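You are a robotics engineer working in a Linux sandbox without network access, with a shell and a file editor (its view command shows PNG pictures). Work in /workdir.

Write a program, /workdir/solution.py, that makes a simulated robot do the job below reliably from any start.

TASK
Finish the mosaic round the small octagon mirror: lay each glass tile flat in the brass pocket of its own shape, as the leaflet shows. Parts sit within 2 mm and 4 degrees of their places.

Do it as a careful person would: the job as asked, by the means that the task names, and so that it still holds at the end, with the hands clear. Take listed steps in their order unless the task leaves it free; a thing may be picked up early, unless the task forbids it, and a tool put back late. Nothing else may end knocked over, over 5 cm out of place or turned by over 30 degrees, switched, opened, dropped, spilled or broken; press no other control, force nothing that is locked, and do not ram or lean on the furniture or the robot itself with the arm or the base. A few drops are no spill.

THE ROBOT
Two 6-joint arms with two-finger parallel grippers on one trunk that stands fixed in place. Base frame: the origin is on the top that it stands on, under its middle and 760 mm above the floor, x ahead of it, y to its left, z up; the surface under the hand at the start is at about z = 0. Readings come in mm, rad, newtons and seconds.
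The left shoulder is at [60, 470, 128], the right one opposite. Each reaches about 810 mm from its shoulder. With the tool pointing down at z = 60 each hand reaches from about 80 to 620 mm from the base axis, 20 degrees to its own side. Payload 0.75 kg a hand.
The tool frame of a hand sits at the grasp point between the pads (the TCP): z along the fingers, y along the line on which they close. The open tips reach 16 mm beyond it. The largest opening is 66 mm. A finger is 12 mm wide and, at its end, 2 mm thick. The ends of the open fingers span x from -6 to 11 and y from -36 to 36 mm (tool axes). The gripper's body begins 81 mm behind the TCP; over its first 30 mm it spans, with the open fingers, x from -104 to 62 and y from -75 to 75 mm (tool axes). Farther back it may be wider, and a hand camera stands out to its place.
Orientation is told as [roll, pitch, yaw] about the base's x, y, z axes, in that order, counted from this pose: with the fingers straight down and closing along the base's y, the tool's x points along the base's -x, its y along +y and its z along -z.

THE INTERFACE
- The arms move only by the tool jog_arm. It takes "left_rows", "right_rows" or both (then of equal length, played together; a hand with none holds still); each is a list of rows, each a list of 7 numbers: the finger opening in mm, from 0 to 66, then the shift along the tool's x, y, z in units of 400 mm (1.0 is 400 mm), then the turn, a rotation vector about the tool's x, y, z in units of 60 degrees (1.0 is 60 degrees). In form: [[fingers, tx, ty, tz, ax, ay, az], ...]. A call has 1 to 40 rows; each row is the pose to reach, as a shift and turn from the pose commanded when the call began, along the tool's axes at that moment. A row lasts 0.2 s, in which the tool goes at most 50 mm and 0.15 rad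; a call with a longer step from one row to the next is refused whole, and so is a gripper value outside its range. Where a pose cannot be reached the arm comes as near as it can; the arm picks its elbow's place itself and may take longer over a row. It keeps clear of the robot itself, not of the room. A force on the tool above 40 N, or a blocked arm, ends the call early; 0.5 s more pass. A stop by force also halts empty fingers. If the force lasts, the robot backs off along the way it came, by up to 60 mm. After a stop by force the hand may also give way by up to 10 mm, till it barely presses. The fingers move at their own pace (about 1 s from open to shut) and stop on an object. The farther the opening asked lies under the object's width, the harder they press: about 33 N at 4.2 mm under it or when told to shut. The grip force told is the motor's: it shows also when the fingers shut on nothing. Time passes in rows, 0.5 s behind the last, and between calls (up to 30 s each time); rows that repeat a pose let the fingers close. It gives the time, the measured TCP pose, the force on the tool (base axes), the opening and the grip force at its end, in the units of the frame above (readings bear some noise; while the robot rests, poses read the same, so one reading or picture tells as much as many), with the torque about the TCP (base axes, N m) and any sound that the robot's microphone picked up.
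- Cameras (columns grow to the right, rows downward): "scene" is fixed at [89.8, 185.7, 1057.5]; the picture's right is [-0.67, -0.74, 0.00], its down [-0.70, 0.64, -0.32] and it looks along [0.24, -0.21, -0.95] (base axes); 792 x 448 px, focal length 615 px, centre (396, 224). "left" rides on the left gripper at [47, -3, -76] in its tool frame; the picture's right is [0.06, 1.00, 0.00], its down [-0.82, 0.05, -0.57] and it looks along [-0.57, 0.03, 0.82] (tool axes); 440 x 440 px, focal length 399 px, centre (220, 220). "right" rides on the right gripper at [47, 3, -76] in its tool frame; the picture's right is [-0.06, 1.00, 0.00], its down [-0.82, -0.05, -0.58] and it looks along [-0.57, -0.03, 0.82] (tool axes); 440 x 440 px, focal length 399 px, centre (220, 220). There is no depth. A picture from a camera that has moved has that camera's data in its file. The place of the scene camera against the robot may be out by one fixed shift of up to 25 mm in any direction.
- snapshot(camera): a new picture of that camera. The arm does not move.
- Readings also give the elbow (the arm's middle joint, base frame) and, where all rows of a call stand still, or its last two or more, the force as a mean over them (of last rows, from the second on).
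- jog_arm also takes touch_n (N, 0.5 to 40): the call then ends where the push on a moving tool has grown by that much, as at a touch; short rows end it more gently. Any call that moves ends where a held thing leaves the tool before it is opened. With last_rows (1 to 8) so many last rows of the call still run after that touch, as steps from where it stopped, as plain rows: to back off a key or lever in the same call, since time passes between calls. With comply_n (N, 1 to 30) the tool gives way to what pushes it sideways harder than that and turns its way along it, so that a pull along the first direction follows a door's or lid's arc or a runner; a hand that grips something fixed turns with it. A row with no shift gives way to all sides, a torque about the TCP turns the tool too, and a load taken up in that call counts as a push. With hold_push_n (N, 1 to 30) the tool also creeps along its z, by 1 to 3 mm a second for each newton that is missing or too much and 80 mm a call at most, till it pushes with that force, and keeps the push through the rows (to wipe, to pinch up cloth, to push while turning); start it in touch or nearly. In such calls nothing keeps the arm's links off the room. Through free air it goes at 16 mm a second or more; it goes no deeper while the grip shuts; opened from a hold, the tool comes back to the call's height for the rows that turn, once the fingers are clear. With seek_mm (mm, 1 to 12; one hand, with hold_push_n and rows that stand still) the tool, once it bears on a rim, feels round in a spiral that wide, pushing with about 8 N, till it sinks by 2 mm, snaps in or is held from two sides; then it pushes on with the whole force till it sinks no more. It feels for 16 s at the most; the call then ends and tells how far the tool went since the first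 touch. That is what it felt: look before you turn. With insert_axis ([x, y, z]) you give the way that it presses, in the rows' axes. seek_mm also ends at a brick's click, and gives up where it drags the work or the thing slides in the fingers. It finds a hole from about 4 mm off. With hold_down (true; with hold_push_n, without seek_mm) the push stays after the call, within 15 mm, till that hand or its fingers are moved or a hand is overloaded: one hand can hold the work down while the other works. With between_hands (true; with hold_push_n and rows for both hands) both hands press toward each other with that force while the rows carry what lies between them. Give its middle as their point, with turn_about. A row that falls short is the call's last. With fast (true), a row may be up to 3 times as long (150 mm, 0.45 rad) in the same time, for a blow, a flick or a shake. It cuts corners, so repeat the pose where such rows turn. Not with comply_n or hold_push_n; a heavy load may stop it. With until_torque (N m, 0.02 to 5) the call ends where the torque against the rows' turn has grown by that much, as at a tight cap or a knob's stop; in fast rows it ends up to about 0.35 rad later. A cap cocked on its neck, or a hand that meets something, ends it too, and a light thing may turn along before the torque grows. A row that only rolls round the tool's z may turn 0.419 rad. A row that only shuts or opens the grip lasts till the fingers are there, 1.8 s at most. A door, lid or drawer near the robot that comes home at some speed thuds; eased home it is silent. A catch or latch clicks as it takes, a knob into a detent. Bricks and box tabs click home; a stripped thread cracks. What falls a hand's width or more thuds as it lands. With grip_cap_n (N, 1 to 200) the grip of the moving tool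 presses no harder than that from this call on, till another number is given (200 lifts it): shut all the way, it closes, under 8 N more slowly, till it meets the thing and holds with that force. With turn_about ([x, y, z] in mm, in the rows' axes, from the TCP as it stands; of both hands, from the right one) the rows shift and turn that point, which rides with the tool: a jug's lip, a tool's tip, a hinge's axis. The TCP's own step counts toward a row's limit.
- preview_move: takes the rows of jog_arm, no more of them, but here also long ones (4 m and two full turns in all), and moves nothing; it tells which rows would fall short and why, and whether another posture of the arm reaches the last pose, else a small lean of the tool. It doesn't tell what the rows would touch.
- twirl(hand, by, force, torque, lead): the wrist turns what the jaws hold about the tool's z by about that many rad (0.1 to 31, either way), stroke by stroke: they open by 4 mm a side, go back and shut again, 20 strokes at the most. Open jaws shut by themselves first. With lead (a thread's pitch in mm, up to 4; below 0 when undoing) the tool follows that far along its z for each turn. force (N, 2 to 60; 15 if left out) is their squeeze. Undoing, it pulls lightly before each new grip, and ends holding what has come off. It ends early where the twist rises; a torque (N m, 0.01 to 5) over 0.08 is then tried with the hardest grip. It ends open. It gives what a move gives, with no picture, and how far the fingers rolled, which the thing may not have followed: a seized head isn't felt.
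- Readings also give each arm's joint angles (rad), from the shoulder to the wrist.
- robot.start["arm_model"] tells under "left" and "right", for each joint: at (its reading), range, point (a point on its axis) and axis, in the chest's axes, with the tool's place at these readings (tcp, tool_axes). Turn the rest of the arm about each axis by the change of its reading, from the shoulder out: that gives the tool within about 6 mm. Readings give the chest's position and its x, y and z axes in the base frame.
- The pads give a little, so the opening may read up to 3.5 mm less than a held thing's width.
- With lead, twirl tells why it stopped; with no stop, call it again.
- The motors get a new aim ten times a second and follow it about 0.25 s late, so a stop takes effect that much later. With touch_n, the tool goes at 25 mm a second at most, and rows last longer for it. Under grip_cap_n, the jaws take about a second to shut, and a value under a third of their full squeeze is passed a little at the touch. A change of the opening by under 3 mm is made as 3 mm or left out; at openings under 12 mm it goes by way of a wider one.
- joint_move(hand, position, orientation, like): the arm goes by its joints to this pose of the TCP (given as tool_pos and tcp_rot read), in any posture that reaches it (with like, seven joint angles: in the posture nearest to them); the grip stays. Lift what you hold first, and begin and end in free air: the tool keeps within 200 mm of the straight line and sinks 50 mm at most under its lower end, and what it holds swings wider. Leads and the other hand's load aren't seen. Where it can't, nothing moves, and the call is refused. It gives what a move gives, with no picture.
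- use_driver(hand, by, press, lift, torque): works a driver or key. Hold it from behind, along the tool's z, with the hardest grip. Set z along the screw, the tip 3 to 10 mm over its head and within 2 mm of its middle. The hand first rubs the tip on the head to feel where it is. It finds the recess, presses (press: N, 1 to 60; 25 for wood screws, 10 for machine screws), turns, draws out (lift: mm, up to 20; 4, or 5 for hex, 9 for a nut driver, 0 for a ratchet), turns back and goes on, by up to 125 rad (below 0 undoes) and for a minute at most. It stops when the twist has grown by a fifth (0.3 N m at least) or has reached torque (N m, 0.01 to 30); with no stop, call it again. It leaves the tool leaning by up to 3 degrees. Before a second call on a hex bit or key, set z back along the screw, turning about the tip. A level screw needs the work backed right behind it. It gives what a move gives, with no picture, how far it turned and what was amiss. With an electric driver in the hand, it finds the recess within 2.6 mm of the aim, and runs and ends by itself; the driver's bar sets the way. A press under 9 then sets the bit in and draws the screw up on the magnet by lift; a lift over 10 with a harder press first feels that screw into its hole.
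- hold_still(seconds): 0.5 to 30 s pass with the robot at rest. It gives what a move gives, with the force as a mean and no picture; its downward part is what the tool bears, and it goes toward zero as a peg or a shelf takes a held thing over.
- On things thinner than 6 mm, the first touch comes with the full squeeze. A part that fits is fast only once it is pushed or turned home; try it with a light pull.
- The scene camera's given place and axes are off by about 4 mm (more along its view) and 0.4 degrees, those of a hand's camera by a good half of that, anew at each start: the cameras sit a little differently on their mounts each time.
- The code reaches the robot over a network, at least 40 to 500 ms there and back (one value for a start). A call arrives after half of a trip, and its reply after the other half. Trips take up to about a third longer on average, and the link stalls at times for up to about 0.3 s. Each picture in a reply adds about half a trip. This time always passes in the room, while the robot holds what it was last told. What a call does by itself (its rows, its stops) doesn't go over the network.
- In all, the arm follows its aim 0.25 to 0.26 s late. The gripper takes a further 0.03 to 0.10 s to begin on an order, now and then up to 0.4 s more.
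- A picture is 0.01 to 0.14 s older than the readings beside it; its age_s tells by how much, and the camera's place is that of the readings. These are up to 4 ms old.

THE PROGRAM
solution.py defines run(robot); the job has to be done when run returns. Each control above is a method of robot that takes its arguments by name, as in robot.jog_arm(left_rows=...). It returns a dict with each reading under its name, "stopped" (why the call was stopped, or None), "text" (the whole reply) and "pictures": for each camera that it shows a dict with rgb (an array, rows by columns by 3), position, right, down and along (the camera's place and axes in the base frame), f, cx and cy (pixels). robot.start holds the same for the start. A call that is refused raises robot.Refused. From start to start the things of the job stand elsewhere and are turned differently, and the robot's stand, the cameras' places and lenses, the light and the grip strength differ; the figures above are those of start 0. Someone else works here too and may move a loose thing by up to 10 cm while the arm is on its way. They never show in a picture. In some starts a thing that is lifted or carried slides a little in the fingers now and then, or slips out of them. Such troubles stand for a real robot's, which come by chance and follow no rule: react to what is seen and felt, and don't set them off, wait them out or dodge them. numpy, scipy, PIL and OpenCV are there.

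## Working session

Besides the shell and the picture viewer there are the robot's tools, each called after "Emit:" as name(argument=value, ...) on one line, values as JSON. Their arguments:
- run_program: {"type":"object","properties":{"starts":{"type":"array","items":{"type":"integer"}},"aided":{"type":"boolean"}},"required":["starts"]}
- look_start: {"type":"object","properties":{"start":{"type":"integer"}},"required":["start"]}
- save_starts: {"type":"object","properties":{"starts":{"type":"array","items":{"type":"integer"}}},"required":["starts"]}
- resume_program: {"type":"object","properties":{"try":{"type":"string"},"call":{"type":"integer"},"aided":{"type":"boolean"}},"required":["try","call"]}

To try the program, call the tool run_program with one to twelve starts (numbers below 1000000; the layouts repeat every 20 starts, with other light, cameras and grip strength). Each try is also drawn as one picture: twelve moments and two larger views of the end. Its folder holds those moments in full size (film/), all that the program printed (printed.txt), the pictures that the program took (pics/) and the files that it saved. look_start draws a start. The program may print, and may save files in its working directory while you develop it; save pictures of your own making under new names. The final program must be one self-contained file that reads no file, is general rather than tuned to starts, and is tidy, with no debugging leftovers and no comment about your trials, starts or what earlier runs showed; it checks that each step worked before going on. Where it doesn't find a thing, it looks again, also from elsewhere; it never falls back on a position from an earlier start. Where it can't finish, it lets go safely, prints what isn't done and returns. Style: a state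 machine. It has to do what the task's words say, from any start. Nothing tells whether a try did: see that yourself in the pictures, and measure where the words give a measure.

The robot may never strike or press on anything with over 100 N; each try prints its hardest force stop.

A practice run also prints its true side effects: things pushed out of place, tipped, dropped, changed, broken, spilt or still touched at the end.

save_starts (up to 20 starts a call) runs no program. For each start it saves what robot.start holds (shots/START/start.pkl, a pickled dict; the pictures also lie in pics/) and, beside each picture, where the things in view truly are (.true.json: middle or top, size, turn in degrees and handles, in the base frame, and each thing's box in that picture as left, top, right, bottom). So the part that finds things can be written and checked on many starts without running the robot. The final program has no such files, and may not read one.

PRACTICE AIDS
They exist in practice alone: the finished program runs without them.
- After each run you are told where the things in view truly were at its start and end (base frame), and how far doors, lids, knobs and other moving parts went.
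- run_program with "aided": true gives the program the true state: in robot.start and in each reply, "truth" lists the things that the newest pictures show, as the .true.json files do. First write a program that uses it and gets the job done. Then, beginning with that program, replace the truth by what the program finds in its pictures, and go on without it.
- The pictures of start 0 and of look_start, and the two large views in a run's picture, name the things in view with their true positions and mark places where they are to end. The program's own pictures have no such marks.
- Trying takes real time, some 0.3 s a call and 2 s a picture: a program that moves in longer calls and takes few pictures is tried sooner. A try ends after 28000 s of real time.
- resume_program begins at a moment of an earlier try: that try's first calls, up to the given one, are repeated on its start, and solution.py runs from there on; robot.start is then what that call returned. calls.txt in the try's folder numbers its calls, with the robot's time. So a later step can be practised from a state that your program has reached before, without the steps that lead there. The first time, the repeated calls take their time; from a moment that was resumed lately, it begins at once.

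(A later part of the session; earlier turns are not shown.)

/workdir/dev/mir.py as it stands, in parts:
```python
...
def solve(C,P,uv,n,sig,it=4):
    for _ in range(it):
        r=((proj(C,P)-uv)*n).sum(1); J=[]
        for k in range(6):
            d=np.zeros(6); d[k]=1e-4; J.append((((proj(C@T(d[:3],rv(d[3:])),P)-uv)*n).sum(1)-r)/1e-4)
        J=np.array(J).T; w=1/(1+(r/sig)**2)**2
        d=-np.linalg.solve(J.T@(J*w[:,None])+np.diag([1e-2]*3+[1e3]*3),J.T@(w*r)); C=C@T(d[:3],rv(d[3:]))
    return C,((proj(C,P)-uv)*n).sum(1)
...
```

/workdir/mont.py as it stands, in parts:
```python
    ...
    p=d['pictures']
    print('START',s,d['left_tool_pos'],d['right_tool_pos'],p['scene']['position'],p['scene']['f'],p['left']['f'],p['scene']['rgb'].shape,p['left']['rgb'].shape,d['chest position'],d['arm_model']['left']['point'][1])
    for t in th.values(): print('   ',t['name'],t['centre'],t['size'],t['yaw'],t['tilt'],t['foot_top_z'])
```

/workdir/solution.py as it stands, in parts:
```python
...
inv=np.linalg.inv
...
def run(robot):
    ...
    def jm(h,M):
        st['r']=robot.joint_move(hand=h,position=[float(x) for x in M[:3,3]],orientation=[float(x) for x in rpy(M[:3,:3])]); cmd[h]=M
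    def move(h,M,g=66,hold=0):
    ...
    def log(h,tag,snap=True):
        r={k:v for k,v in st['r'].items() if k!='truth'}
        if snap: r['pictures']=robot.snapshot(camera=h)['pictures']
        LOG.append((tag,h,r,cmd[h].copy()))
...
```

```bash
cd /workdir; df -h . | tail -1; mkdir -p src; cat > src/a_base.py <<'E'
"""Lay the glass tiles into the brass pockets round the octagon mirror.

The hand cameras find the brass frame, which also serves to calibrate both arms.
A state machine then takes the tiles in the leaflet's order: find, grasp, measure
in the hand, carry, insert corner first, inspect. Lengths are mm, angles rad, and
poses are 4 x 4 matrices in the base frame unless said otherwise.
"""
import enum
import itertools
from dataclasses import dataclass

import cv2
import numpy as np
from numpy.linalg import inv, norm
from scipy.optimize import least_squares
from scipy.spatial.transform import Rotation

# ---------------------------------------------------------------- geometry

X, Y, Z = np.eye(3)
DEG = np.pi / 180


def pose(position=(0, 0, 0), turn=(0, 0, 0)):
    """The pose with this position and rotation vector."""
    matrix = np.eye(4)
    matrix[:3, :3] = cv2.Rodrigues(np.array(turn, float))[0]
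    matrix[:3, 3] = position
    return matrix


def turned(turn, about=(0, 0, 0)):
    """The motion that turns by a rotation vector about a point."""
    return pose(about, turn) @ pose(np.negative(about))


def parts(matrix):
    """A pose's position and rotation vector as six numbers."""
    return np.r_[matrix[:3, 3], Rotation.from_matrix(matrix[:3, :3]).as_rotvec()]


def apply(matrix, points):
    return np.asarray(points) @ matrix[:3, :3].T + matrix[:3, 3]


def raised(matrix, height):
    return pose(Z * height) @ matrix


def unit(vectors):
    return vectors / np.maximum(norm(vectors, axis=-1, keepdims=True), 1e-9)


def heading(angle):
    return np.array([np.cos(angle), np.sin(angle), 0])


def yaw_of(matrix):
    return np.arctan2(matrix[1, 0] - matrix[0, 1], matrix[0, 0] + matrix[1, 1])


def tilt_of(matrix):
    return np.arccos(np.clip(abs(matrix[2, 2]), 0, 1))


def wrapped(angle):
    return (angle + np.pi) % (2 * np.pi) - np.pi


# ---------------------------------------------------------------- the kit
# The frame's own axes: origin in its middle on top of the brass, x to the hanger.

INNER_RIM = (55.0, 58.0)
OUTER_RIM = (102.0, 106.0)
FRAME_RADIUS = 121.0
FRAME_HEIGHT = 18.5
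BOARD_HEIGHT = 9.0
POCKET_DEPTH = 3.5
DIVIDER_WIDTH = 3.0
PLAY = 0.7
THICKNESS = 13.0
GRIP_WIDTH = OUTER_RIM[0] - INNER_RIM[1] - 2 * PLAY

# Bearings at which each divider meets the middle of the inner and of the outer rim.
DIVIDERS = DEG * np.array([
    (7.59, 14.14), (44.24, 37.81), (75.63, 82.13), (103.03, 101.93),
    (141.74, 148.17), (173.26, 169.97), (191.90, 195.09), (232.40, 225.85),
    (261.70, 268.16), (306.26, 300.87), (327.86, 330.04), (367.59, 374.14)])
COLOURS = ("purple", "white", "green", "blue", "yellow", "purple",
           "teal", "green", "blue", "yellow", "teal")
LEAFLET_ORDER = (10, 9, 8, 2, 1, 0, 5, 4, 3, 7, 6)


def side_at(bearing):
    """The number of the octagon's side that lies at this bearing."""
    return round(bearing / (45 * DEG))


def on_octagon(bearing, apothem):
    return heading(bearing) * apothem / np.cos(bearing - side_at(bearing) * 45 * DEG)


def octagon(apothem, first=0, last=8):
    """An octagon's corners between two of its sides, anticlockwise."""
    return [on_octagon((side + 0.5) * 45 * DEG, apothem) for side in range(first, last)]


def pocket_rim(number, rim, inset):
    """A pocket's corners along the inner (0) or outer (1) rim, anticlockwise."""
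    apothem = (INNER_RIM[1] + inset, OUTER_RIM[0] - inset)[rim]
    ends, sides = [], []
    for bearings, sign in ((DIVIDERS[number], 1), (DIVIDERS[number + 1], -1)):
        foot = on_octagon(bearings[0], np.mean(INNER_RIM))
        along = unit(on_octagon(bearings[1], np.mean(OUTER_RIM)) - foot)
        foot = foot + sign * (DIVIDER_WIDTH / 2 + inset) * np.cross(Z, along)
        sides.append(side_at(bearings[rim]))
        outward = heading(sides[-1] * 45 * DEG)
        ends.append(foot + along * (apothem - foot @ outward) / (along @ outward))
    return [ends[0], *octagon(apothem, *sides), ends[1]]


def pocket_outline(number, inset=0.0):
    return np.array(pocket_rim(number, 1, inset) + pocket_rim(number, 0, inset)[::-1])


def edges_of(outline):
    return np.stack([outline, np.roll(outline, -1, axis=0)], axis=1)


def cut_up(edges, length, margin):
    """Cut edges into pieces of about this length, leaving out their ends."""
    pieces = []
    for start, end in edges:
        size = norm(end - start)
        count = max(1, round((size - 2 * margin) / length))
        stops = start + np.linspace(margin, size - margin, count + 1)[:, None] * unit(end - start)
        pieces += zip(stops[:-1], stops[1:])
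    return np.array(pieces)


# Seen from above, the brass lies to the left of each of these pieces.
BRASS_EDGES = cut_up(np.concatenate(
    [edges_of(pocket_outline(number)[::-1]) for number in range(len(COLOURS))]
    + [edges_of(np.array(octagon(OUTER_RIM[1])))]), 5.0, 1.5)


class Tile:
    """A tile's shape (origin in the middle of its top) and what is known of it."""

    def __init__(self, number):
        self.number = number
        self.colour = COLOURS[number]
        self.name = f"{self.colour} tile {number + 1}"
        outline = pocket_outline(number, PLAY)
        moments = cv2.moments(outline[:, :2].astype(np.float32))
        middle = np.array([moments["m10"], moments["m01"], 0]) / moments["m00"]
        self.seat = pose(middle + Z * (THICKNESS - POCKET_DEPTH))
        self.top = outline - middle
        self.corners = np.concatenate([self.top, self.top - Z * THICKNESS])
        self.grips = [pose(-middle) @ grip for grip in self.grip_sites()]
        self.pose = None
        self.seated = False
        self.attempts = 0

    def grip_sites(self):
        """Poses midway between parallel edges, with y pointing to the outer edge."""
        inner = pocket_rim(self.number, 0, PLAY)
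        edges = [inner] if len(inner) == 2 else [inner[1::-1], inner[1:]]
        for start, end in edges:
            length, along = norm(end - start), unit(end - start)
            if length < 12.5:
                continue
            reach = length / 2 if len(inner) == 2 else np.clip(length / 2, 9, 11)
            outward = np.cross(Z, along) * np.sign(np.cross(Z, along) @ start)
            yield pose(start + along * reach + outward * GRIP_WIDTH / 2,
                       Z * np.arctan2(-outward[0], outward[1]))


E
cat > src/b_arm.py <<'E'
# ---------------------------------------------------------------- the arms

DOWNWARD = turned(Y * np.pi)
FINGERTIPS = np.array([2.5, 0.0, 16.0])
OPEN = 66.0
SHUT = 0.0
ROW_SHIFT = 30.0
ROW_TURN = 0.125

# How far each joint rests from its aim under its load, and through friction.
SAG = np.array([0.0, 0.020, 0.008, 0.0, -0.001, 0.0])
FRICTION = np.array([0.0015, 0.015, 0.010, 0.005, 0.0055, 0.004])


class Interrupted(Exception):
    """A move did not run to its end."""


class Arm:
    """Moves one arm to true poses, making up for joint offsets, sag and friction."""

    def __init__(self, robot, side):
        self.robot, self.side = robot, side
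        model = robot.start["arm_model"][side]
        _, shoulder, _, elbow, _, wrist, _ = np.array(model["point"])
        self.sense = np.sign(model["axis"][0][2])
        self.shoulder = shoulder + robot.start["chest position"]
        self.upper, self.fore = norm(elbow - shoulder), norm(wrist - elbow)
        self.hand = norm(model["tcp"] - wrist)
        ahead = (elbow - shoulder) @ heading(self.sense * model["at"][0])
        self.crook = np.arctan2(ahead, (elbow - shoulder)[2]) - model["at"][1]
        self.offsets = np.zeros(6)
        self.trim = np.zeros((3, 6))
        self.opening = OPEN
        self.read(robot.start)
        self.told_mount = inv(self.told) @ camera_pose(robot.start["pictures"][side])
        self.mount = self.told_mount
        self.forget_aim()

    def forward(self, joints):
        """The tool's pose at these joint angles."""
        waist, shoulder, elbow, roll, pitch, twist = joints
        base = pose(self.shoulder, Z * self.sense * waist)
        upper = apply(turned(Y * (shoulder + self.crook)), Z * self.upper)
        return (base @ pose(upper, Y * (shoulder + elbow))
                @ pose(Z * self.fore, Z * self.sense * roll) @ turned(Y * pitch)
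                @ pose(Z * self.hand, Z * self.sense * twist))

    def inverse(self, tool):
        """The joint angles for a pose of the tool; a stretched arm if it is too far."""
        wrist = apply(tool, -Z * self.hand) - self.shoulder
        waist = np.arctan2(wrist[1], wrist[0])
        cosine = (wrist @ wrist - self.upper ** 2 - self.fore ** 2) / (2 * self.upper * self.fore)
        bend = np.arccos(np.clip(cosine, -1, 1))
        lean = (np.arctan2(norm(wrist[:2]), wrist[2])
                - np.arctan2(self.fore * np.sin(bend), self.upper + self.fore * np.cos(bend)))
        rest = inv(turned(Z * waist) @ turned(Y * (lean + bend))) @ tool
        return np.array([self.sense * waist, lean - self.crook, bend + self.crook,
                         self.sense * np.arctan2(rest[1, 2], rest[0, 2]),
                         np.arccos(np.clip(rest[2, 2], -1, 1)),
                         self.sense * np.arctan2(rest[2, 1], -rest[2, 0])])

    def reaches(self, tool, spare=0.0):
        """Whether the pose is in reach with so many rad to spare in the joints."""
        _, _, elbow, roll, pitch, twist = self.inverse(tool) - self.offsets
        return min(elbow - 0.44, 2.85 - elbow, 1.3 - abs(roll), pitch - 0.3,
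                   2.1 - pitch, 2.95 - abs(twist)) > spare

    def read(self, reply):
        turn = Rotation.from_euler("xyz", reply[f"{self.side}_tcp_rot"]).as_rotvec()
        self.told = pose(reply[f"{self.side}_tool_pos"], turn) @ DOWNWARD
        self.width = reply[f"{self.side}_grip_width"]

    @property
    def joints(self):
        return self.inverse(self.told) + self.offsets

    @property
    def tool(self):
        return self.forward(self.joints)

    def look(self):
        picture = self.robot.snapshot(camera=self.side)["pictures"][self.side]
        self.told = camera_pose(picture) @ inv(self.told_mount)
        return View(self, picture)

    def forget_aim(self):
        """Guess the commanded pose from the readings, as is needed after a stop."""
        self.aim = self.forward(self.inverse(self.told) - SAG)
        self.aim_known = False

    def renew_aim(self):
        """In free air, command the guessed pose outright, so that it is known."""
        if self.aim_known:
            return
        angles = Rotation.from_matrix((self.aim @ DOWNWARD)[:3, :3]).as_euler("xyz")
        try:
            self.read(self.robot.joint_move(
                hand=self.side, position=self.aim[:3, 3].tolist(), orientation=angles.tolist(),
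                like=np.insert(self.inverse(self.aim), 2, 0).tolist()))
            self.aim_known = True
        except self.robot.Refused:
            self.forget_aim()

    def jog(self, steps):
        """Play motions from the commanded pose as the rows of one call."""
        scale = np.repeat([400, 60 * DEG], 3)
        rows = [[float(self.opening), *(parts(step) / scale).tolist()] for step in steps]
        try:
            reply = self.robot.jog_arm(**{f"{self.side}_rows": rows})
        except self.robot.Refused as refusal:
            raise Interrupted(str(refusal)) from refusal
        self.read(reply)
        self.aim = self.aim @ steps[-1]
        trouble = reply["stopped"] or next(
            (key for key in reply if key.startswith(f"{self.side} hand")), None)
        if trouble:
            self.forget_aim()
            raise Interrupted(trouble)

    def grip(self, opening):
        self.opening = opening
        self.jog([np.eye(4)] * 2)

    def line(self, start, goal, shift=ROW_SHIFT, turn=ROW_TURN):
        """Poses along a straight way that eases to its end and keeps the wrist in range."""
        first, last = self.inverse(start), self.inverse(goal)
        between = [self.forward(joints) for joints in np.linspace(first, last, 9)]
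        turning = 8 * max(norm(parts(inv(a) @ b)[3:]) for a, b in zip(between, between[1:]))
        count = int(max(norm((goal - start)[:3, 3]) / shift, turning / turn)) + 1
        poses = []
        for share in np.r_[np.arange(0.7, count), count] / count:
            tool = self.forward(first + share * (last - first))
            tool[:3, 3] = (start + share * (goal - start))[:3, 3]
            poses.append(tool)
        return poses

    def follow(self, poses, learning=0.0):
        """Go through the poses, aiming ahead in each joint by its friction."""
        last, way, aims = self.joints, np.zeros(6, int), [self.aim]
        for tool in poses:
            joints = self.inverse(tool)
            moves = abs(joints - last) > 0.001
            way = np.where(moves, np.sign(joints - last), way).astype(int)
            last = np.where(moves, joints, last)
            lead = FRICTION * way - SAG + self.trim[way, range(6)]
            aim = self.forward(joints - self.offsets + lead)
            step = parts(inv(aims[-1]) @ aim)
            count = int(max(norm(step[:3]) / 48, norm(step[3:]) / 0.147)) + 1
            aims += [aims[-1] @ pose(*np.split(step * (i + 1) / count, 2)) for i in range(count)]
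        aims = aims[1:] + aims[-1:]
        while aims:
            steps = [inv(self.aim) @ aim for aim in aims[:40]]
            steps = list(itertools.takewhile(lambda step: norm(parts(step)[3:]) < 2.9, steps))
            self.jog(steps)
            aims = aims[len(steps):]
        miss = np.clip(self.inverse(poses[-1]) - self.joints, -0.008, 0.008)
        self.trim[way, range(6)] += learning * miss * abs(way)
        self.trim = np.clip(self.trim, -0.012, 0.012)

    def move(self, *goals, shift=ROW_SHIFT):
        """Go through free air, by straight ways from goal to goal."""
        starts = (self.tool, *goals)
        self.follow([tool for start, goal in zip(starts, goals)
                     for tool in self.line(start, goal, shift)], learning=0.2)

    def settle(self, goal, tolerance):
        """Correct the remaining error, a few times at the most."""
        for _ in range(3):
            if norm((self.tool - goal)[:3, 3]) < tolerance:
                break
            self.follow([goal], learning=0.4)


E
cat > src/c_view.py <<'E'
# ---------------------------------------------------------------- pictures

# A finger's corners in the tool's axes, with y counted from its pad.
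FINGER = np.array([(8.2, 1.6, 16.7), (7.3, -0.2, 15.2), (-1.4, 0, 15.9), (-22.5, 5.9, -43),
                   (18, 26, -35), (-22.5, 45, -50)])


def camera_pose(picture):
    axes = np.transpose([picture["right"], picture["down"], picture["along"]])
    return pose(picture["position"], Rotation.from_matrix(axes).as_rotvec())


def disc(radius):
    return cv2.getStructuringElement(cv2.MORPH_ELLIPSE, (2 * radius + 1,) * 2)


def sample(image, pixels):
    """The image's values at sub-pixel places."""
    grid = pixels.reshape(len(pixels), -1, 2).astype(np.float32)
    values = cv2.remap(image, grid, None, cv2.INTER_LINEAR, borderMode=cv2.BORDER_REPLICATE)
    return values.reshape(pixels.shape[:-1] + image.shape[2:])


class View:
    """A hand camera's picture, with the state of the arm when it was taken."""

    def __init__(self, arm, picture):
        self.arm = arm
        self.rgb = np.ascontiguousarray(picture["rgb"], np.uint8)
        self.focal = picture["f"]
        self.centre = np.array([picture["cx"], picture["cy"]]) - 0.5
        self.size = np.array(self.rgb.shape[1::-1])
        self.told_joints = arm.inverse(arm.told)
        self.width = arm.width
        self.locate()

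    def locate(self):
        """Work out the camera's pose and the fingers' mask by the present calibration."""
        self.tool = self.arm.forward(self.told_joints + self.arm.offsets)
        self.camera = self.tool @ self.arm.mount
        mask = self.blank()
        for side in (-1, 1):
            corners = apply(self.tool, (FINGER + Y * self.width / 2) * (1, side, 1))
            cv2.fillConvexPoly(mask, cv2.convexHull(self.project(corners).astype(np.int32)), 1)
        self.fingers = cv2.dilate(mask, disc(6 if self.arm.offsets.any() else 14))

    def blank(self):
        return np.zeros(self.rgb.shape[:2], np.uint8)

    def project(self, points):
        local = (points - self.camera[:3, 3]) @ self.camera[:3, :3]
        return local[..., :2] / np.maximum(local[..., 2:], 5) * self.focal + self.centre

    def point_at(self, pixels, height):
        """Where the rays through these pixels meet a level plane."""
        rays = ((pixels - self.centre) / self.focal) @ self.camera[:3, :2].T + self.camera[:3, 2]
        drop = (height - self.camera[2, 3]) / np.minimum(rays[..., 2:], -0.05)
        return self.camera[:3, 3] + rays * drop

    def shows(self, pixels, hidden=None):
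        """Which pixels lie in the picture and are not hidden."""
        mask = self.fingers if hidden is None else self.fingers | hidden
        inside = ((pixels > 3) & (pixels < self.size - 4)).all(axis=-1)
        column, row = np.moveaxis(np.clip(pixels, 0, self.size - 1).astype(int), -1, 0)
        return inside & (mask[row, column] == 0)

    def cover(self, placings, margin=0):
        """The mask of what these (tile, pose) pairs cover."""
        mask = self.blank()
        for tile, place in placings:
            top, foot = np.split(self.project(apply(place, tile.corners)).round().astype(np.int32), 2)
            for face in (top, *np.concatenate([edges_of(top), edges_of(foot)[:, ::-1]], axis=1)):
                cv2.fillPoly(mask, [face], 1)
        return cv2.dilate(mask, disc(margin))

    def steps_across(self, image, pieces, reach):
        """How the image changes from right to left across projected edge pieces.

        Gives the pieces' middles and normals, the offsets tried, and the changes.
        """
        start, end = np.moveaxis(self.project(pieces), 1, 0)
        normals = unit(end - start)[:, ::-1] * (1, -1)
        offsets = np.arange(-reach - 1.5, reach + 1.6, 0.5)
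        along = start[:, None] + np.linspace(0, 1, 7)[:, None] * (end - start)[:, None]
        grid = along[:, :, None] + offsets[:, None] * normals[:, None, None]
        profiles = sample(image, grid).mean(axis=1)
        return (start + end) / 2, normals, offsets[2:-2], profiles[:, 4:] - profiles[:, :-4]


@dataclass
class Matches:
    """Points on a thing's edges (its own axes) and the lines where a view shows them."""
    view: View
    points: np.ndarray
    pixels: np.ndarray
    normals: np.ndarray
    weights: np.ndarray

    def misses(self, place):
        seen = self.view.project(apply(place, self.points))
        return ((seen - self.pixels) * self.normals).sum(axis=1)

    def hits(self, place, tolerance):
        """How many of the points are borne out by the picture."""
        return (self.weights * (abs(self.misses(place)) < tolerance)).sum()


def best_peaks(strength, offsets):
    """Each row's best peak, nearer ones being preferred: its offset and height."""
    middle = strength[:, 1:-1]
    peaks = middle * ((middle >= strength[:, :-2]) & (middle >= strength[:, 2:]))
    index = (peaks * np.exp(-(offsets[1:-1] / offsets[-1]) ** 2)).argmax(axis=1)
    rows = np.arange(len(strength))
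    before, peak, after = (strength[rows, index + i] for i in range(3))
    fine = np.clip((before - after) / np.minimum(2 * (before + after) - 4 * peak, -1e-6), -1, 1)
    return offsets[index + 1] + fine * (offsets[1] - offsets[0]), peaks[rows, index]


def slopes(function, place):
    """A function's value at a pose, and its slopes for small motions of that pose."""
    value = function(place)
    nudged = [function(place @ pose(step[:3], step[3:])) for step in np.eye(6) * 1e-4]
    return value, (np.array(nudged) - value).T / 1e-4


def adjust(place, matches, tolerance, doubt):
    """Fit a pose to matches, robustly; doubt(pose) gives prior residuals in sigmas."""
    weights = np.concatenate([match.weights for match in matches]) / (0.5 * tolerance) ** 2
    for _ in range(2):
        miss, slope = slopes(lambda p: np.concatenate([m.misses(p) for m in matches]), place)
        prior, prior_slope = slopes(doubt, place)
        weighted = slope.T * weights / (1 + (miss / tolerance) ** 2) ** 2
        step = -np.linalg.solve(weighted @ slope + prior_slope.T @ prior_slope,
                                weighted @ miss + prior_slope.T @ prior)
        place = place @ pose(step[:3], step[3:])
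    return place


def near(expected, sigmas):
    """A prior that holds a pose near this one: three sigmas in mm, three in degrees."""
    back, scale = inv(expected), np.multiply(sigmas, [1, 1, 1, DEG, DEG, DEG])
    return lambda place: parts(back @ place) / scale


# ---------------------------------------------------------------- seeing the frame


def brass_image(view):
    """An image in which brass is bright, whether it glares or lies in shadow."""
    red, _, blue = cv2.split(view.rgb.astype(np.float32))
    return np.sqrt(np.maximum(red - 0.5 * np.minimum(blue, 100), 0) + 10)


def match_frame(view, image, place, reach, hidden=None):
    pieces = BRASS_EDGES[view.shows(view.project(apply(place, BRASS_EDGES)), hidden).all(axis=1)]
    if len(pieces) < 12:
        return None
    middles, normals, offsets, steps = view.steps_across(image, apply(place, pieces), reach)
    offset, height = best_peaks(np.maximum(steps, 0), offsets)
    return Matches(view, pieces.mean(axis=1), middles + normals * offset[:, None], normals,
                   np.clip(2 * height - 0.6, 0, 1))


def fit_frame(view, guess, sigmas, reaches, hidden=None):
    """Fit the brass edges to a view; gives the frame's pose and the matches, if any."""
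    image, place, matches = brass_image(view), guess, None
    for reach in reaches:
        matches = match_frame(view, image, place, reach, hidden)
        if matches is None:
            break
        place = adjust(place, [matches], reach / 2.5, near(guess, sigmas))
    return place, matches


def spot_frame(view, yaws, scales=(1.0,)):
    """Search a view for the pattern of brass strips; gives a score and a rough pose."""
    cell, cells, stamp = 3.0, 170, 90
    middle = view.point_at(view.centre - (0, 30), BOARD_HEIGHT + FRAME_HEIGHT)
    spread = (np.arange(cells) - (cells - 1) / 2) * cell
    pixels = view.project(middle + spread[:, None] * X + spread[:, None, None] * Y)
    plan = sample(cv2.GaussianBlur(brass_image(view), (0, 0), 1.2), pixels)
    strips = np.minimum(cv2.morphologyEx(plan, cv2.MORPH_TOPHAT, disc(2)), 3)
    strips = cv2.GaussianBlur(strips, (0, 0), 0.8) - cv2.GaussianBlur(strips, (0, 0), 3)
    strips *= view.shows(pixels)
    found = []
    for yaw, scale in itertools.product(yaws, scales):
        spots = apply(turned(Z * yaw), BRASS_EDGES.mean(axis=1)) * scale / cell + stamp / 2
        pattern = np.zeros((stamp, stamp), np.float32)
        np.add.at(pattern, (spots[:, 1].astype(int), spots[:, 0].astype(int)), 1)
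        _, score, _, corner = cv2.minMaxLoc(cv2.matchTemplate(strips, pattern, cv2.TM_CCORR))
        centre = middle + np.r_[np.subtract(corner, (cells - stamp) / 2) * cell, 0]
        eye = view.camera[:3, 3]
        found.append((score, pose(eye + (centre - eye) / scale, Z * yaw)))
    return max(found, key=lambda entry: entry[0])


def measure_frame(view, guess):
    """The frame's pose by this view alone, or None if too few edges bear it out."""
    place, matches = fit_frame(view, guess, (30, 30, 30, 8, 8, 8), (12, 10, 7, 5, 3, 2.5, 2.5))
    if matches is None or matches.hits(place, 1.2) < max(110, 0.55 * len(matches.points)):
        return None
    return place


def calibrate(arms, sightings):
    """Find joint offsets and camera mounts from (view, frame in the camera's axes) pairs.

    Sets them in the arms and gives the frame's pose and the typical error left.
    """
    first, seen = sightings[0]
    rough = first.camera @ seen
    level = pose([*rough[:2, 3], BOARD_HEIGHT + FRAME_HEIGHT], Z * yaw_of(rough))
    per_arm = np.r_[DEG * np.array([1.5, 0.6, 0.6, 4, 2, 3]), 2, 2, 2, [0.2 * DEG] * 3]
    sigmas = np.r_[50, 50, 0.7, 10 * DEG, np.tile(per_arm, len(arms))]
    noise = np.repeat([0.3, 0.2 * DEG], 3)

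    def unpack(unknowns):
        values = unknowns * sigmas
        for arm, own in zip(arms, values[4:].reshape(-1, 12)):
            arm.offsets, arm.mount = own[:6], arm.told_mount @ pose(own[6:9], own[9:])
        return level @ pose(values[:3], Z * values[3])

    def errors(unknowns):
        back = inv(unpack(unknowns))
        return np.array([parts(back @ view.arm.forward(view.told_joints + view.arm.offsets)
                               @ view.arm.mount @ frame) for view, frame in sightings])

    best = np.zeros(len(sigmas))
    for loss in ("linear", "soft_l1"):
        best = least_squares(lambda unknowns: np.r_[(errors(unknowns) / noise).ravel(), unknowns],
                             best, loss=loss, f_scale=2.0, max_nfev=30).x
    return unpack(best), np.median(norm(errors(best)[:, :3], axis=1))


E
cat > src/e_room.py <<'E'
# ---------------------------------------------------------------- room to move

# Points on the outside of the gripper's body and of its camera bracket.
GRIPPER = np.array([(x, side * y, z) for side in (-1, 1) for z in (-81, -120, -160) for x, y in
                    ((35, 75), (0, 75), (-35, 75), (-70, 30), (-106, 25), (62, 15), (48, 45))]
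                   + [(x, side * 60, -35) for side in (-1, 1) for x in (-15, 20)])
LEAFLET_LEAN = 30 * DEG


class Room:
    """Where the frame, the leaflet and the robot's own posts stand."""

    def __init__(self, arms):
        self.posts = [(np.zeros(2), 35.0)] + [(arm.shoulder[:2], 60.0) for arm in arms]
        self.frame = None
        self.leaflet = None

    def clearance(self, tool):
        """The gap between the gripper's body and the nearest tall thing."""
        points = apply(tool, GRIPPER)
        gaps = [norm(points[:, :2] - foot, axis=1).min() - radius for foot, radius in self.posts]
        if self.leaflet is not None:
            foot, half_width = self.leaflet
            x, y, z = apply(inv(foot), points).T
            before = z * np.sin(LEAFLET_LEAN) - x * np.cos(LEAFLET_LEAN)
            gaps.append(np.maximum(before, abs(y) - half_width).min())
        return min(gaps)

    def viewpoint(self, arm, point, distance, yaw=None, pitch=15 * DEG):
        """A free pose of the tool from which its camera sees a point between the fingers."""
        target = apply(arm.mount, unit(np.array([0, -0.12, 1])) * distance)
        twist = arm.joints[5]
        options = []
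        for turn, lean, roll in itertools.product(range(0, 360, 15), (-15, 0, 15, 28), (-12, 0, 12)):
            tool = (pose(point, Z * turn * DEG) @ turned(np.array([roll, lean, 0]) * DEG)
                    @ DOWNWARD @ pose(-target))
            swing = arm.inverse(tool)[5] - twist if yaw is None else 3 * wrapped(turn * DEG - yaw)
            options.append((0.2 * abs(swing) + abs(lean * DEG - pitch) + abs(roll) * DEG, tool))
        for _, tool in sorted(options, key=lambda option: option[0]):
            if arm.reaches(tool, 0.1) and self.clearance(tool) > 30 and tool[2, 3] > 75:
                return tool
        return None


E
cat > dev/rec.py <<'E'


# ---- practice-only recording
import pickle, time, traceback
REC = []
def note(tag, **kw):
    REC.append((tag, kw))
_look = Arm.look
_count = [0]
def _rec_look(self):
    reply = {}
    snap = self.robot.snapshot
    class P:
        Refused = self.robot.Refused
        def snapshot(_, **kw):
            reply.update(snap(**kw)); return reply
    real = self.robot; self.robot = P()
    try: view = _look(self)
    finally: self.robot = real
    view.index = _count[0]; _count[0] += 1; view.truth = reply.get('truth')
    note('view', index=view.index, side=self.side, picture={k: v for k, v in reply['pictures'][self.side].items() if k != 'rgb'},
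         width=self.width, truth=view.truth, offsets=self.offsets.copy(), mount=self.mount.copy())
    return view
Arm.look = _rec_look
_follow = Arm.follow
def _rec_follow(self, poses, learning=0.0):
    q0 = self.joints
    _follow(self, poses, learning)
    note('follow', side=self.side, goal=poses[-1], tool=self.tool, q0=q0, qg=self.inverse(poses[-1]), q=self.joints, n=len(poses), learning=learning, trim=self.trim.copy(), force=self.force)
Arm.follow = _rec_follow
_read = Arm.read
def _rec_read(self, reply):
    _read(self, reply); self.force = reply[self.side + '_contact_force']; self.time = reply['time']
    odd = {k: v for k, v in reply.items() if not any(s in k for s in ('tool_pos', 'tcp_rot', 'force', 'moment', 'grip_width', 'joint angles', 'elbow', 'chest', 'allow a turn')) and k not in ('text', 'time', 'truth', 'pictures', 'arm_model') and v}
    if odd: print('   odd', reply['time'], odd)
Arm.read = _rec_read
_run = run
def run(robot):
    note('start', start={k: ({c: {a: b for a, b in p.items() if a != 'rgb'} for c, p in v.items()} if k == 'pictures' else v) for k, v in robot.start.items()})
    try: _run(robot)
    except Exception: print(traceback.format_exc())
    pickle.dump(REC, open('rec.pkl', 'wb'))
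    print('cpu', round(time.process_time()))
E
cat > dev/collect.py <<'E'
def run(robot):
    np.set_printoptions(precision=2,suppress=True,linewidth=200)
    arms=[Arm(robot,s) for s in ('left','right')]; room=Room(arms); tiles=[Tile(k) for k in range(11)]
    def park(a): a.move(raised(a.tool,max(0,90-a.tool[2,3])),pose([300,a.shoulder[1]*0.8,170])@DOWNWARD); a.renew_aim()
    for a in arms: park(a)
    survey=[]
    for a in arms:
        s=np.sign(a.shoulder[1])
        for x,y in [(480,440),(480,290),(480,140),(470,0),(320,0),(150,0),(160,150),(320,150),(320,290),(180,300),(300,440)]:
            t=room.viewpoint(a,np.array([x,s*y,22.]),300)
            if t is None: print('no view',x,y); continue
            a.move(t); survey.append(a.look()); note('survey',index=survey[-1].index)
        park(a)
    found=sorted([(*spot_frame(v,np.arange(0,360,3)*DEG),v) for v in survey],key=lambda e:-e[0])
    print([round(f[0]) for f in found])
    for sc,g,v in found[:6]:
        fr=measure_frame(v,g)
        if fr is not None: break
    print('frame',parts(fr)); sight=[]; room.frame=pose([*fr[:2,3],27.5],Z*yaw_of(fr))
    room.leaflet=(pose([533.5,0,0]),270)
    for a in arms:
        out=np.arctan2(*(room.frame[:2,3]-a.shoulder[:2])[::-1])
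        for dy,dist,pitch in [(-130,210,0),(-85,240,28),(-40,200,0),(0,260,15),(40,190,28),(85,240,0),(130,200,15)]:
            t=room.viewpoint(a,room.frame[:3,3],dist,out+dy*DEG,pitch*DEG)
            if t is None: print('no calview'); continue
            a.move(t); v=a.look()
            fr=measure_frame(v,spot_frame(v,yaw_of(room.frame)+np.arange(-14,15,2)*DEG,(.94,1,1.06))[1])
            note('cal',index=v.index,fr=fr)
            if fr is None: print('cal fail',v.index)
            else: sight.append((v,inv(v.camera)@fr))
        park(a)
    room.frame,err=calibrate(arms,sight); print('cal',parts(room.frame)*[1,1,1,57,57,57],err)
    note('calibrated',frame=room.frame,arms={a.side:(a.offsets,a.mount) for a in arms})
    truth={}
    for v in survey:
        for t in v.truth:
            for tile in tiles:
                if t['name'].startswith(tile.colour) and abs(np.array(t['size'][:2])-np.ptp(tile.top,axis=0)[1::-1]).max()<1.5: truth[tile.number]=t
    print('seen',sorted(truth))
    last=None
    for k in LEAFLET_ORDER:
        tile=tiles[k]; t=truth.get(k)
        if t is None: continue
        tile.pose=pose([*t['centre'][:2],t['foot_top_z'][1] if t['tilt']==0 else t['centre'][2]+6.5],Z*(t['yaw']+90)*DEG)@pose(-(tile.top.max(0)+tile.top.min(0))/2)
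        opts=[]
        for a,g,flip,pitch in itertools.product(arms,tile.grips,(0,np.pi),(0,-10,10,-20,20)):
            G=g@pose(-Z*7.5,Z*flip)@turned(Y*pitch*DEG)@DOWNWARD@pose(-FINGERTIPS)
            P=tile.pose@G; Q=room.frame@tile.seat@G
            if a.reaches(raised(P,45),.02) and room.clearance(P)>12: opts.append((abs(pitch)+100*(not a.reaches(raised(Q,25),.02))-a.inverse(Q)[2],a,P,Q))
        if not opts: print(k,'no grasp'); continue
        c,a,P,Q=min(opts,key=lambda o:o[0])
        if last is not None and last is not a: park(last)
        last=a
        def look(tag): v=a.look(); note(tag,index=v.index,k=k,hold=inv(P)@tile.pose); return v
        try:
            a.opening=OPEN
            vp=room.viewpoint(a,tile.pose[:3,3],200,yaw_of(P@DOWNWARD)+0.7)
            if vp is not None: a.move(vp); look('far')
            a.move(raised(P,40)); look('pre')
            if t['tilt']>0 or c>50: a.move(raised(P,45)); print(k,'skip'); continue
            a.opening=56; a.move(P,shift=12); a.settle(P,1.0); look('at'); P0=P; P=a.tool; P=P@pose([0,(inv(P)@P0)[1,3],0]); Q=Q@inv(P0)@P
            a.grip(SHUT); w=a.width
            a.move(raised(P,42),shift=15); look('held')
            a.move(raised(Q,25)); look('hover')
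            a.move(raised(Q,7),shift=8); a.settle(raised(Q,7),0.6); look('low')
            a.follow(a.line(raised(Q,7),raised(Q,-1),2)); look('in'); print(k,a.side,w,parts(a.tool@inv(Q))[3:]/DEG,(a.tool-Q)[:3,3],a.force)
            a.grip(52); a.move(raised(Q,25),shift=12); look('after')
            a.opening=OPEN
            vp=room.viewpoint(a,(room.frame@tile.seat)[:3,3],150,yaw_of(Q@DOWNWARD)+0.9)
            if vp is not None: a.move(vp); look('after2')
        except Interrupted as e:
            print(k,'interrupted',e); a.opening=OPEN; park(a)
    park(last)
E
cat src/a_base.py src/b_arm.py src/c_view.py src/e_room.py dev/collect.py dev/rec.py > solution.py; python3 -c "
import solution as S,pickle,numpy as np,time
class R: start=pickle.load(open('shots/0/start.pkl','rb'))
arms=[S.Arm(R,s) for s in ('left','right')]; room=S.Room(arms)
for a in arms:
    print(a.joints,a.crook,a.upper,a.fore,a.hand)
    t=time.time(); print([None if (v:=room.viewpoint(a,np.array([x,-a.sense*y,22.]),300)) is None else v[:3,3].round().tolist() for x,y in [(480,440),(480,290),(480,140),(470,0),(320,0),(150,0),(160,150),(320,150),(320,290),(180,300),(300,440)]],time.time()-t)
print([len(S.Tile(k).grips) for k in range(11)],len(S.BRASS_EDGES))
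R.start=pickle.load(open('shots/3/start.pkl','rb')); a=S.Arm(R,'right'); v=S.View(a,R.start['pictures']['right']); t=time.time(); sc,g=S.spot_frame(v,np.arange(0,360,3)*S.DEG); print(sc,S.parts(g),time.time()-t); print(S.parts(S.measure_frame(v,g)),time.time()-t)
"
```

```text
/dev/vda        252G  1.9G   80G   3% /
[8.94609611e-01 2.12414941e-01 1.31543044e+00 2.11530974e-04
 1.62936619e+00 8.89560343e-01] 0.19588142120691143 305.8623710102307 300.0180327913641 199.82652476585787
[[454.0, 405.0, 229.0], [446.0, 263.0, 229.0], [429.0, 163.0, 226.0], [375.0, 33.0, 208.0], [277.0, 35.0, 226.0], [110.0, 16.0, 229.0], [117.0, 155.0, 229.0], [277.0, 143.0, 229.0], [280.0, 273.0, 229.0], [137.0, 293.0, 229.0], [274.0, 405.0, 229.0]] 0.29403138160705566
[9.40100039e-01 4.67147521e-01 9.30522390e-01 5.66221225e-04
 1.76171830e+00 9.36125538e-01] 0.19572255981627718 305.8954886885388 300.0173828297287 199.7292917926662
[[454.0, -406.0, 229.0], [446.0, -264.0, 229.0], [430.0, -164.0, 226.0], [376.0, -34.0, 208.0], [278.0, -36.0, 226.0], [111.0, -16.0, 229.0], [118.0, -155.0, 229.0], [278.0, -144.0, 229.0], [281.0, -273.0, 229.0], [138.0, -294.0, 229.0], [274.0, -406.0, 229.0]] 0.2908918857574463
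[2, 1, 1, 1, 2, 1, 1, 2, 1, 1, 1] 494
180.5538787841797 [3.25843248e+02 1.30198908e+01 2.75000000e+01 0.00000000e+00
 0.00000000e+00 5.23598776e-02] 0.1460728645324707
[3.25015994e+02 1.22062197e+01 3.22322199e+01 3.35283048e-02
 3.30705603e-03 3.84184930e-02] 0.1660459041595459
```

Emit:
run_program(starts=[20,21], aided=true)

```text
start 20: the program ran to its end; ended at 445 s after 307 calls; force stops 0; side effects: none; picture: runs/004_start20/film.png
truly, at the start (base frame, mm): small octagon mirror middle [338.0, 0.0, 18.0], turned -90.0 degrees; blue glass tile middle [378.0, -189.0, 16.0], turned 16.0 degrees; yellow glass tile middle [434.0, 392.0, 16.0], turned -145.0 degrees; teal glass tile middle [278.0, -269.0, 16.0], turned -20.0 degrees; purple glass tile middle [441.0, 199.0, 16.0], turned -152.0 degrees; white glass tile middle [233.0, -172.0, 16.0], turned -145.0 degrees; green glass tile middle [486.0, 300.0, 16.0], turned 157.0 degrees; blue glass tile middle [339.0, 204.0, 16.0], turned 155.0 degrees; yellow glass tile middle [432.0, -359.0, 16.0], turned -56.0 degrees; purple glass tile middle [486.0, 100.0, 16.0], turned -15.0 degrees; teal glass tile middle [484.0, -102.0, 16.0], turned -150.0 degrees; green glass tile middle [152.0, 14.0, 10.0], turned -132.0 degrees; mosaic work board middle [350.0, 0.0, 5.0], turned -90.0 degrees; leaflet middle [630.0, 0.0, 133.0], turned -90.0 degrees
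truly, at the end (base frame, mm): small octagon mirror middle [330.0, 6.0, 18.0], turned -86.0 degrees; blue glass tile middle [347.0, -69.0, 33.0], turned -88.0 degrees; yellow glass tile middle [434.0, 392.0, 16.0], turned -145.0 degrees; teal glass tile middle [401.0, -10.0, 33.0], turned -85.0 degrees; purple glass tile middle [404.0, 37.0, 38.0], turned -117.0 degrees; white glass tile middle [233.0, -172.0, 16.0], turned -145.0 degrees; green glass tile middle [309.0, 130.0, 25.0], turned 91.0 degrees; blue glass tile middle [285.0, 75.0, 34.0], turned -89.0 degrees; yellow glass tile middle [252.0, 29.0, 34.0], turned -87.0 degrees; purple glass tile middle [249.0, -11.0, 34.0], turned -91.0 degrees; teal glass tile middle [263.0, -46.0, 34.0], turned -87.0 degrees; green glass tile middle [152.0, 14.0, 10.0], turned -132.0 degrees; laptop middle [423.0, -704.0, 8.0], turned -78.0 degrees; laptop lid middle [568.0, -672.0, 120.0], turned to 110.1 degrees (shut 0.0, open 125.0); mosaic work board middle [350.0, 0.0, 5.0], turned -90.0 degrees; rust skirt middle [434.0, 770.0, 9.0], its own corners (two of the hem, then the upper outer ends) [[221.0, 1014.0, 5.0], [221.0, 527.0, 1.0], [659.0, 595.0, 5.0], [659.0, 944.0, 6.0]], the middle of its top edge [659.0, 780.0, 3.0], 100% lying open
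truly, parts that move: laptop lid turns from 0 (shut) to 125 (open) degrees: 110.1 at the start, 110.1 to 110.1 on the way, 110.1 at the end; lint roller's sticky roll turns from 0 (shut) to 360 (open) degrees: 0 at the start, 0 to 0 on the way, 0 at the end
[260, 174, 70, 63, 61, 57, 55, 55, 54, 53, 49, 35, 32, 30, 27, 20, 18, 17, 14, 12, 11, 8]
frame [321.54  12.32  33.84   0.05   0.03   0.04]
cal [335.56  -5.61  27.54   0.     0.    -0.36] 0.3554326638751838
seen [0, 1, 2, 3, 4, 5, 6, 7, 8, 9, 10]
10 right 41.6 [-0.06  0.12  0.13] [-1.5   0.38  0.47] [7.1, 9.5, 13.7]
9 skip
8 right 42.0 [ 0.24 -0.15 -0.18] [0.53 1.85 3.17] [0.0, 1.1, 15.3]
2 left 12.0 [ 0.14 -0.03  0.46] [ 0.25 -0.53  0.26] [2.5, -2.8, 10.4]
1 skip
0 left 42.4 [-0.52 -0.37  0.26] [ 2.2  -0.39  4.29] [-1.8, 3.1, 12.7]
5 left 41.2 [ 0.05 -0.07 -0.57] [ 0.1  -0.09  2.06] [0.8, -2.9, 11.5]
4 right 42.4 [ 0.08 -0.01  0.01] [-0.89  1.21  3.13] [0.3, 1.2, 13.5]
3 left 42.0 [ 0.01 -0.2   0.21] [0.99 0.11 2.92] [1.0, -3.1, 12.6]
7 skip
6 right 42.4 [0.23 0.   0.1 ] [-0.88  0.16  3.33] [-5.4, -10.4, 11.1]
cpu 8

start 21: the program ran to its end; ended at 415 s after 269 calls; force stops 0; side effects: none; picture: runs/004_start21/film.png
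truly, at the start (base frame, mm): small octagon mirror middle [338.0, 0.0, 18.0], turned -90.0 degrees; blue glass tile middle [420.0, -223.0, 16.0], turned 23.0 degrees; yellow glass tile middle [367.0, 294.0, 16.0], turned 75.0 degrees; teal glass tile middle [331.0, -378.0, 16.0], turned 162.0 degrees; purple glass tile middle [487.0, 207.0, 16.0], turned -175.0 degrees; white glass tile middle [242.0, -181.0, 16.0], turned 50.0 degrees; green glass tile middle [481.0, 393.0, 16.0], turned -13.0 degrees; blue glass tile middle [317.0, 201.0, 16.0], turned 120.0 degrees; yellow glass tile middle [525.0, -266.0, 14.0], turned -165.0 degrees; purple glass tile middle [422.0, 188.0, 16.0], turned 3.0 degrees; teal glass tile middle [484.0, -102.0, 16.0], turned -150.0 degrees; green glass tile middle [169.0, 198.0, 13.0], turned -161.0 degrees; mosaic work board middle [350.0, 0.0, 5.0], turned -90.0 degrees; leaflet middle [630.0, 0.0, 133.0], turned -90.0 degrees
truly, at the end (base frame, mm): small octagon mirror middle [339.0, 0.0, 18.0], turned -90.0 degrees; blue glass tile middle [421.0, -226.0, 16.0], turned 27.0 degrees; yellow glass tile middle [367.0, 294.0, 16.0], turned 75.0 degrees; teal glass tile middle [239.0, -370.0, 16.0], turned 164.0 degrees; purple glass tile middle [404.0, 36.0, 30.0], turned -89.0 degrees; white glass tile middle [242.0, -181.0, 16.0], turned 50.0 degrees; green glass tile middle [327.0, 80.0, 30.0], turned -90.0 degrees; blue glass tile middle [279.0, 69.0, 30.0], turned -90.0 degrees; yellow glass tile middle [525.0, -266.0, 14.0], turned -165.0 degrees; purple glass tile middle [251.0, -5.0, 30.0], turned -90.0 degrees; teal glass tile middle [260.0, -45.0, 32.0], turned -90.0 degrees; green glass tile middle [169.0, 198.0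, 13.0], turned -161.0 degrees; laptop middle [422.0, -704.0, 8.0], turned -78.0 degrees; laptop lid middle [568.0, -673.0, 120.0], turned to 110.1 degrees (shut 0.0, open 125.0); mosaic work board middle [350.0, 0.0, 5.0], turned -90.0 degrees; rust skirt middle [434.0, 770.0, 9.0], its own corners (two of the hem, then the upper outer ends) [[221.0, 1014.0, 5.0], [221.0, 527.0, 1.0], [659.0, 595.0, 5.0], [660.0, 944.0, 6.0]], the middle of its top edge [659.0, 780.0, 3.0], 100% lying open
truly, parts that move: laptop lid turns from 0 (shut) to 125 (open) degrees: 110.1 at the start, 110.1 to 110.1 on the way, 110.1 at the end; iron heat dial turns from 0 (shut) to 270 (open) degrees: 0 at the start, 0 to 0 on the way, 0 at the end
[269, 206, 75, 68, 64, 62, 62, 60, 60, 56, 50, 37, 37, 33, 23, 18, 16, 16, 14, 14, 12, 8]
frame [327.86   1.58  29.99  -0.    -0.     0.01]
cal [331.35  -0.93  27.7    0.     0.    -0.04] 0.28058513020203923
seen [0, 1, 2, 3, 4, 5, 6, 7, 8, 9, 10]
10 right 0.0 [-0.11  0.27 -0.12] [ 0.05 -1.94 -2.09] [0.4, -0.7, 3.7]
9 skip
   odd 194.3 {'stopped': 'stopped in row 5 (right hand): the held thing left the tool; the commanded pose is now the measured one', 'stopped in row 5 (right hand)': 'the held thing left the tool; the commanded pose is now the measured one'}
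8 interrupted stopped in row 5 (right hand): the held thing left the tool; the commanded pose is now the measured one
2 left 41.4 [0.14 0.1  0.15] [ 1.9   0.84 -2.21] [0.3, -0.5, 3.0]
1 skip
0 left 41.7 [-0.04  0.06  0.24] [0.77 0.02 0.5 ] [0.6, -1.2, 5.2]
5 left 41.4 [-0.32 -0.04 -0.03] [1.77 1.   0.67] [1.4, -2.6, 9.2]
4 skip
3 left 41.9 [-0.09 -0.07  0.08] [ 0.19 -0.64 -1.73] [1.9, -2.1, 4.5]
7 skip
6 right 41.6 [ 0.08  0.07 -0.02] [-1.24 -1.3   2.63] [-0.4, 0.3, 12.1]
cpu 8
```

```bash
cd /workdir; cat > dev/load.py <<'E'
import sys,glob,pickle,re,types,os
import numpy as np, cv2
np.set_printoptions(precision=2,suppress=True,linewidth=200)
S=types.ModuleType('S'); sys.modules['S']=S
src=''.join(open(f).read() for f in sorted(glob.glob('/workdir/src/*.py')))
open('/tmp/S.py','w').write(src)
exec(compile(src,'/tmp/S.py','exec'),S.__dict__)
from S import *
TILES=[Tile(k) for k in range(11)]
def which(t):
    for tile in TILES:
        if t['name'].startswith(tile.colour+' glass') and abs(np.array(t['size'][:2])-np.ptp(tile.top,axis=0)[1::-1]).max()<1.5: return tile.number
def tpose(t):
    tile=TILES[which(t)]
    return pose([*t['centre'][:2],t['foot_top_z'][1] if t['tilt']==0 else t['centre'][2]+6.5],Z*(t['yaw']+90)*DEG)@pose(-(tile.top.max(0)+tile.top.min(0))/2)
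def fpose(t): return pose([*t['centre'][:2],27.5],Z*(t['yaw']+90)*DEG)@pose([-8,0,0])
def pd(M): return parts(M)/[1,1,1,DEG,DEG,DEG]
class Run:
    def __init__(s,name):
        s.name=name; s.dir='/workdir/runs/'+name; s.rec=pickle.load(open(s.dir+'/rec.pkl','rb'))
        class R: start=s.rec[0][1]['start']
        s.arms={h:Arm(R,h) for h in ('left','right')}
        s.files=sorted([f for f in glob.glob(s.dir+'/pics/*.png') if not os.path.basename(f).startswith('000_')],key=lambda f:int(os.path.basename(f).split('_')[0]))
        s.meta=s.get('view'); s.cal=(s.get('calibrated') or [None])[0]
    def get(s,*tags): return [dict(k,tag=t) for t,k in s.rec if t in tags]
    def view(s,i):
        m=s.meta[i]; a=s.arms[m['side']]
        a.offsets,a.mount=(m['offsets'],m['mount']) if m['offsets'].any() or not s.cal else s.cal['arms'][m['side']]
        a.told=camera_pose(m['picture'])@inv(a.told_mount); a.width=m['width']
        assert m['side'] in s.files[i]
        v=View(a,dict(m['picture'],rgb=cv2.imread(s.files[i])[:,:,::-1])); v.index=i; v.truth=m['truth']
        v.tiles={which(t):t for t in (m['truth'] or []) if 'glass tile' in t['name']}
        v.frame=next((fpose(t) for t in (m['truth'] or []) if 'octagon' in t['name']),None)
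        return v
def sheet(ims,name,cols=4,scale=1):
    ims=list(ims); ims+=[ims[0]*0]*(-len(ims)%cols)
    im=np.vstack([np.hstack(ims[i:i+cols]) for i in range(0,len(ims),cols)])
    cv2.imwrite('/workdir/v/'+name+'.png',cv2.resize(im[:,:,::-1],None,fx=scale,fy=scale,interpolation=cv2.INTER_AREA if scale<1 else cv2.INTER_CUBIC))
def label(im,t):
    im=im.copy(); cv2.putText(im,str(t),(5,432),0,.55,(255,255,0),1,cv2.LINE_AA); return im
E
cd dev; cat > t10.py <<'E'
from load import *
for n in ('004_start20','004_start21'):
    r=Run(n); last={}
    tags={k['index']:(k['tag'],k.get('k')) for k in r.get('survey','cal','far','pre','at','held','hover','low','in','after','after2')}
    for m in r.meta:
        for t in m['truth']:
            if 'octagon' in t['name'] or (n[-1]=='1' and 'tile' in t['name'] and which(t)==10):
                x=(t['centre'],t['yaw'])
                if last.get(t['name'])!=x: print(m['index'],tags[m['index']],t['name'],x); last[t['name']]=x
    for h,(o,mt) in r.cal['arms'].items(): print(h,o/DEG,pd(inv(r.arms[h].told_mount)@mt))
    for c in r.get('cal'):
        v=r.view(c['index']); print(v.arm.side,pd(inv(r.cal['frame'])@measure_frame(v,r.cal['frame']))) if n[-1]=='0' else 0
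r=Run('004_start20')
sheet([label(r.view(k['index']).rgb,(k['tag'],k['k'])) for k in r.get('pre','at','held','low','after','after2') if k['k'] in(2,4,6)],'a',6,.7)
E
python3 t10.py
```

```text
0 ('survey', None) small octagon mirror ([338.0, 0.0, 18.0], -90.0)
63 ('after', 2) small octagon mirror ([336.0, 3.0, 23.0], -89.0)
64 ('after2', 2) small octagon mirror ([330.0, 6.0, 18.0], -86.0)
left [-1.91 -0.23 -0.46  6.22 -1.1   1.06] [-1.17 -1.03  0.46 -0.06  0.06  0.05]
right [-0.14  0.13 -0.05 -2.31  0.55  2.53] [-0.47 -0.73  0.7   0.05 -0.23 -0.13]
left [ 0.29  0.14  0.4   0.13 -0.37 -0.17]
left [ 0.12 -0.29 -0.53 -0.04  0.12  0.13]
left [-0.16 -0.1  -0.04  0.3  -0.1   0.17]
left [-0.36 -0.12 -0.12  0.21 -0.3   0.21]
left [ 0.23  0.33  1.07 -0.01 -0.27 -0.13]
left [ 0.28 -0.07 -0.39  0.04 -0.08 -0.  ]
left [-0.4  -0.02 -0.03  0.1  -0.33  0.08]
right [-0.05 -0.04 -0.02 -0.05 -0.06 -0.02]
right [ 0.16  0.05 -0.04  0.06 -0.14 -0.04]
right [ 0.05 -0.07  0.07 -0.1  -0.   -0.03]
right [-0.26  0.12 -0.09 -0.05  0.06 -0.03]
right [ 0.07 -0.13  0.26 -0.27  0.04 -0.05]
right [ 0.08  0.31 -0.26  0.22  0.04 -0.08]
right [-0.07 -0.08  0.15 -0.09  0.06 -0.02]
0 ('survey', None) small octagon mirror ([338.0, 0.0, 18.0], -90.0)
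0 ('survey', None) teal glass tile ([331.0, -378.0, 16.0], 162.0)
37 ('pre', 10) teal glass tile ([239.0, -370.0, 16.0], 164.0)
43 ('after', 10) small octagon mirror ([339.0, 0.0, 18.0], -90.0)
left [-0.94 -0.29  0.09  2.83 -0.07 -2.08] [-1.04  0.2  -3.21 -0.21 -0.14 -0.07]
right [-0.25 -0.14 -0.05  0.16 -0.07  0.38] [-1.99  0.33  2.81  0.22 -0.07 -0.03]
```

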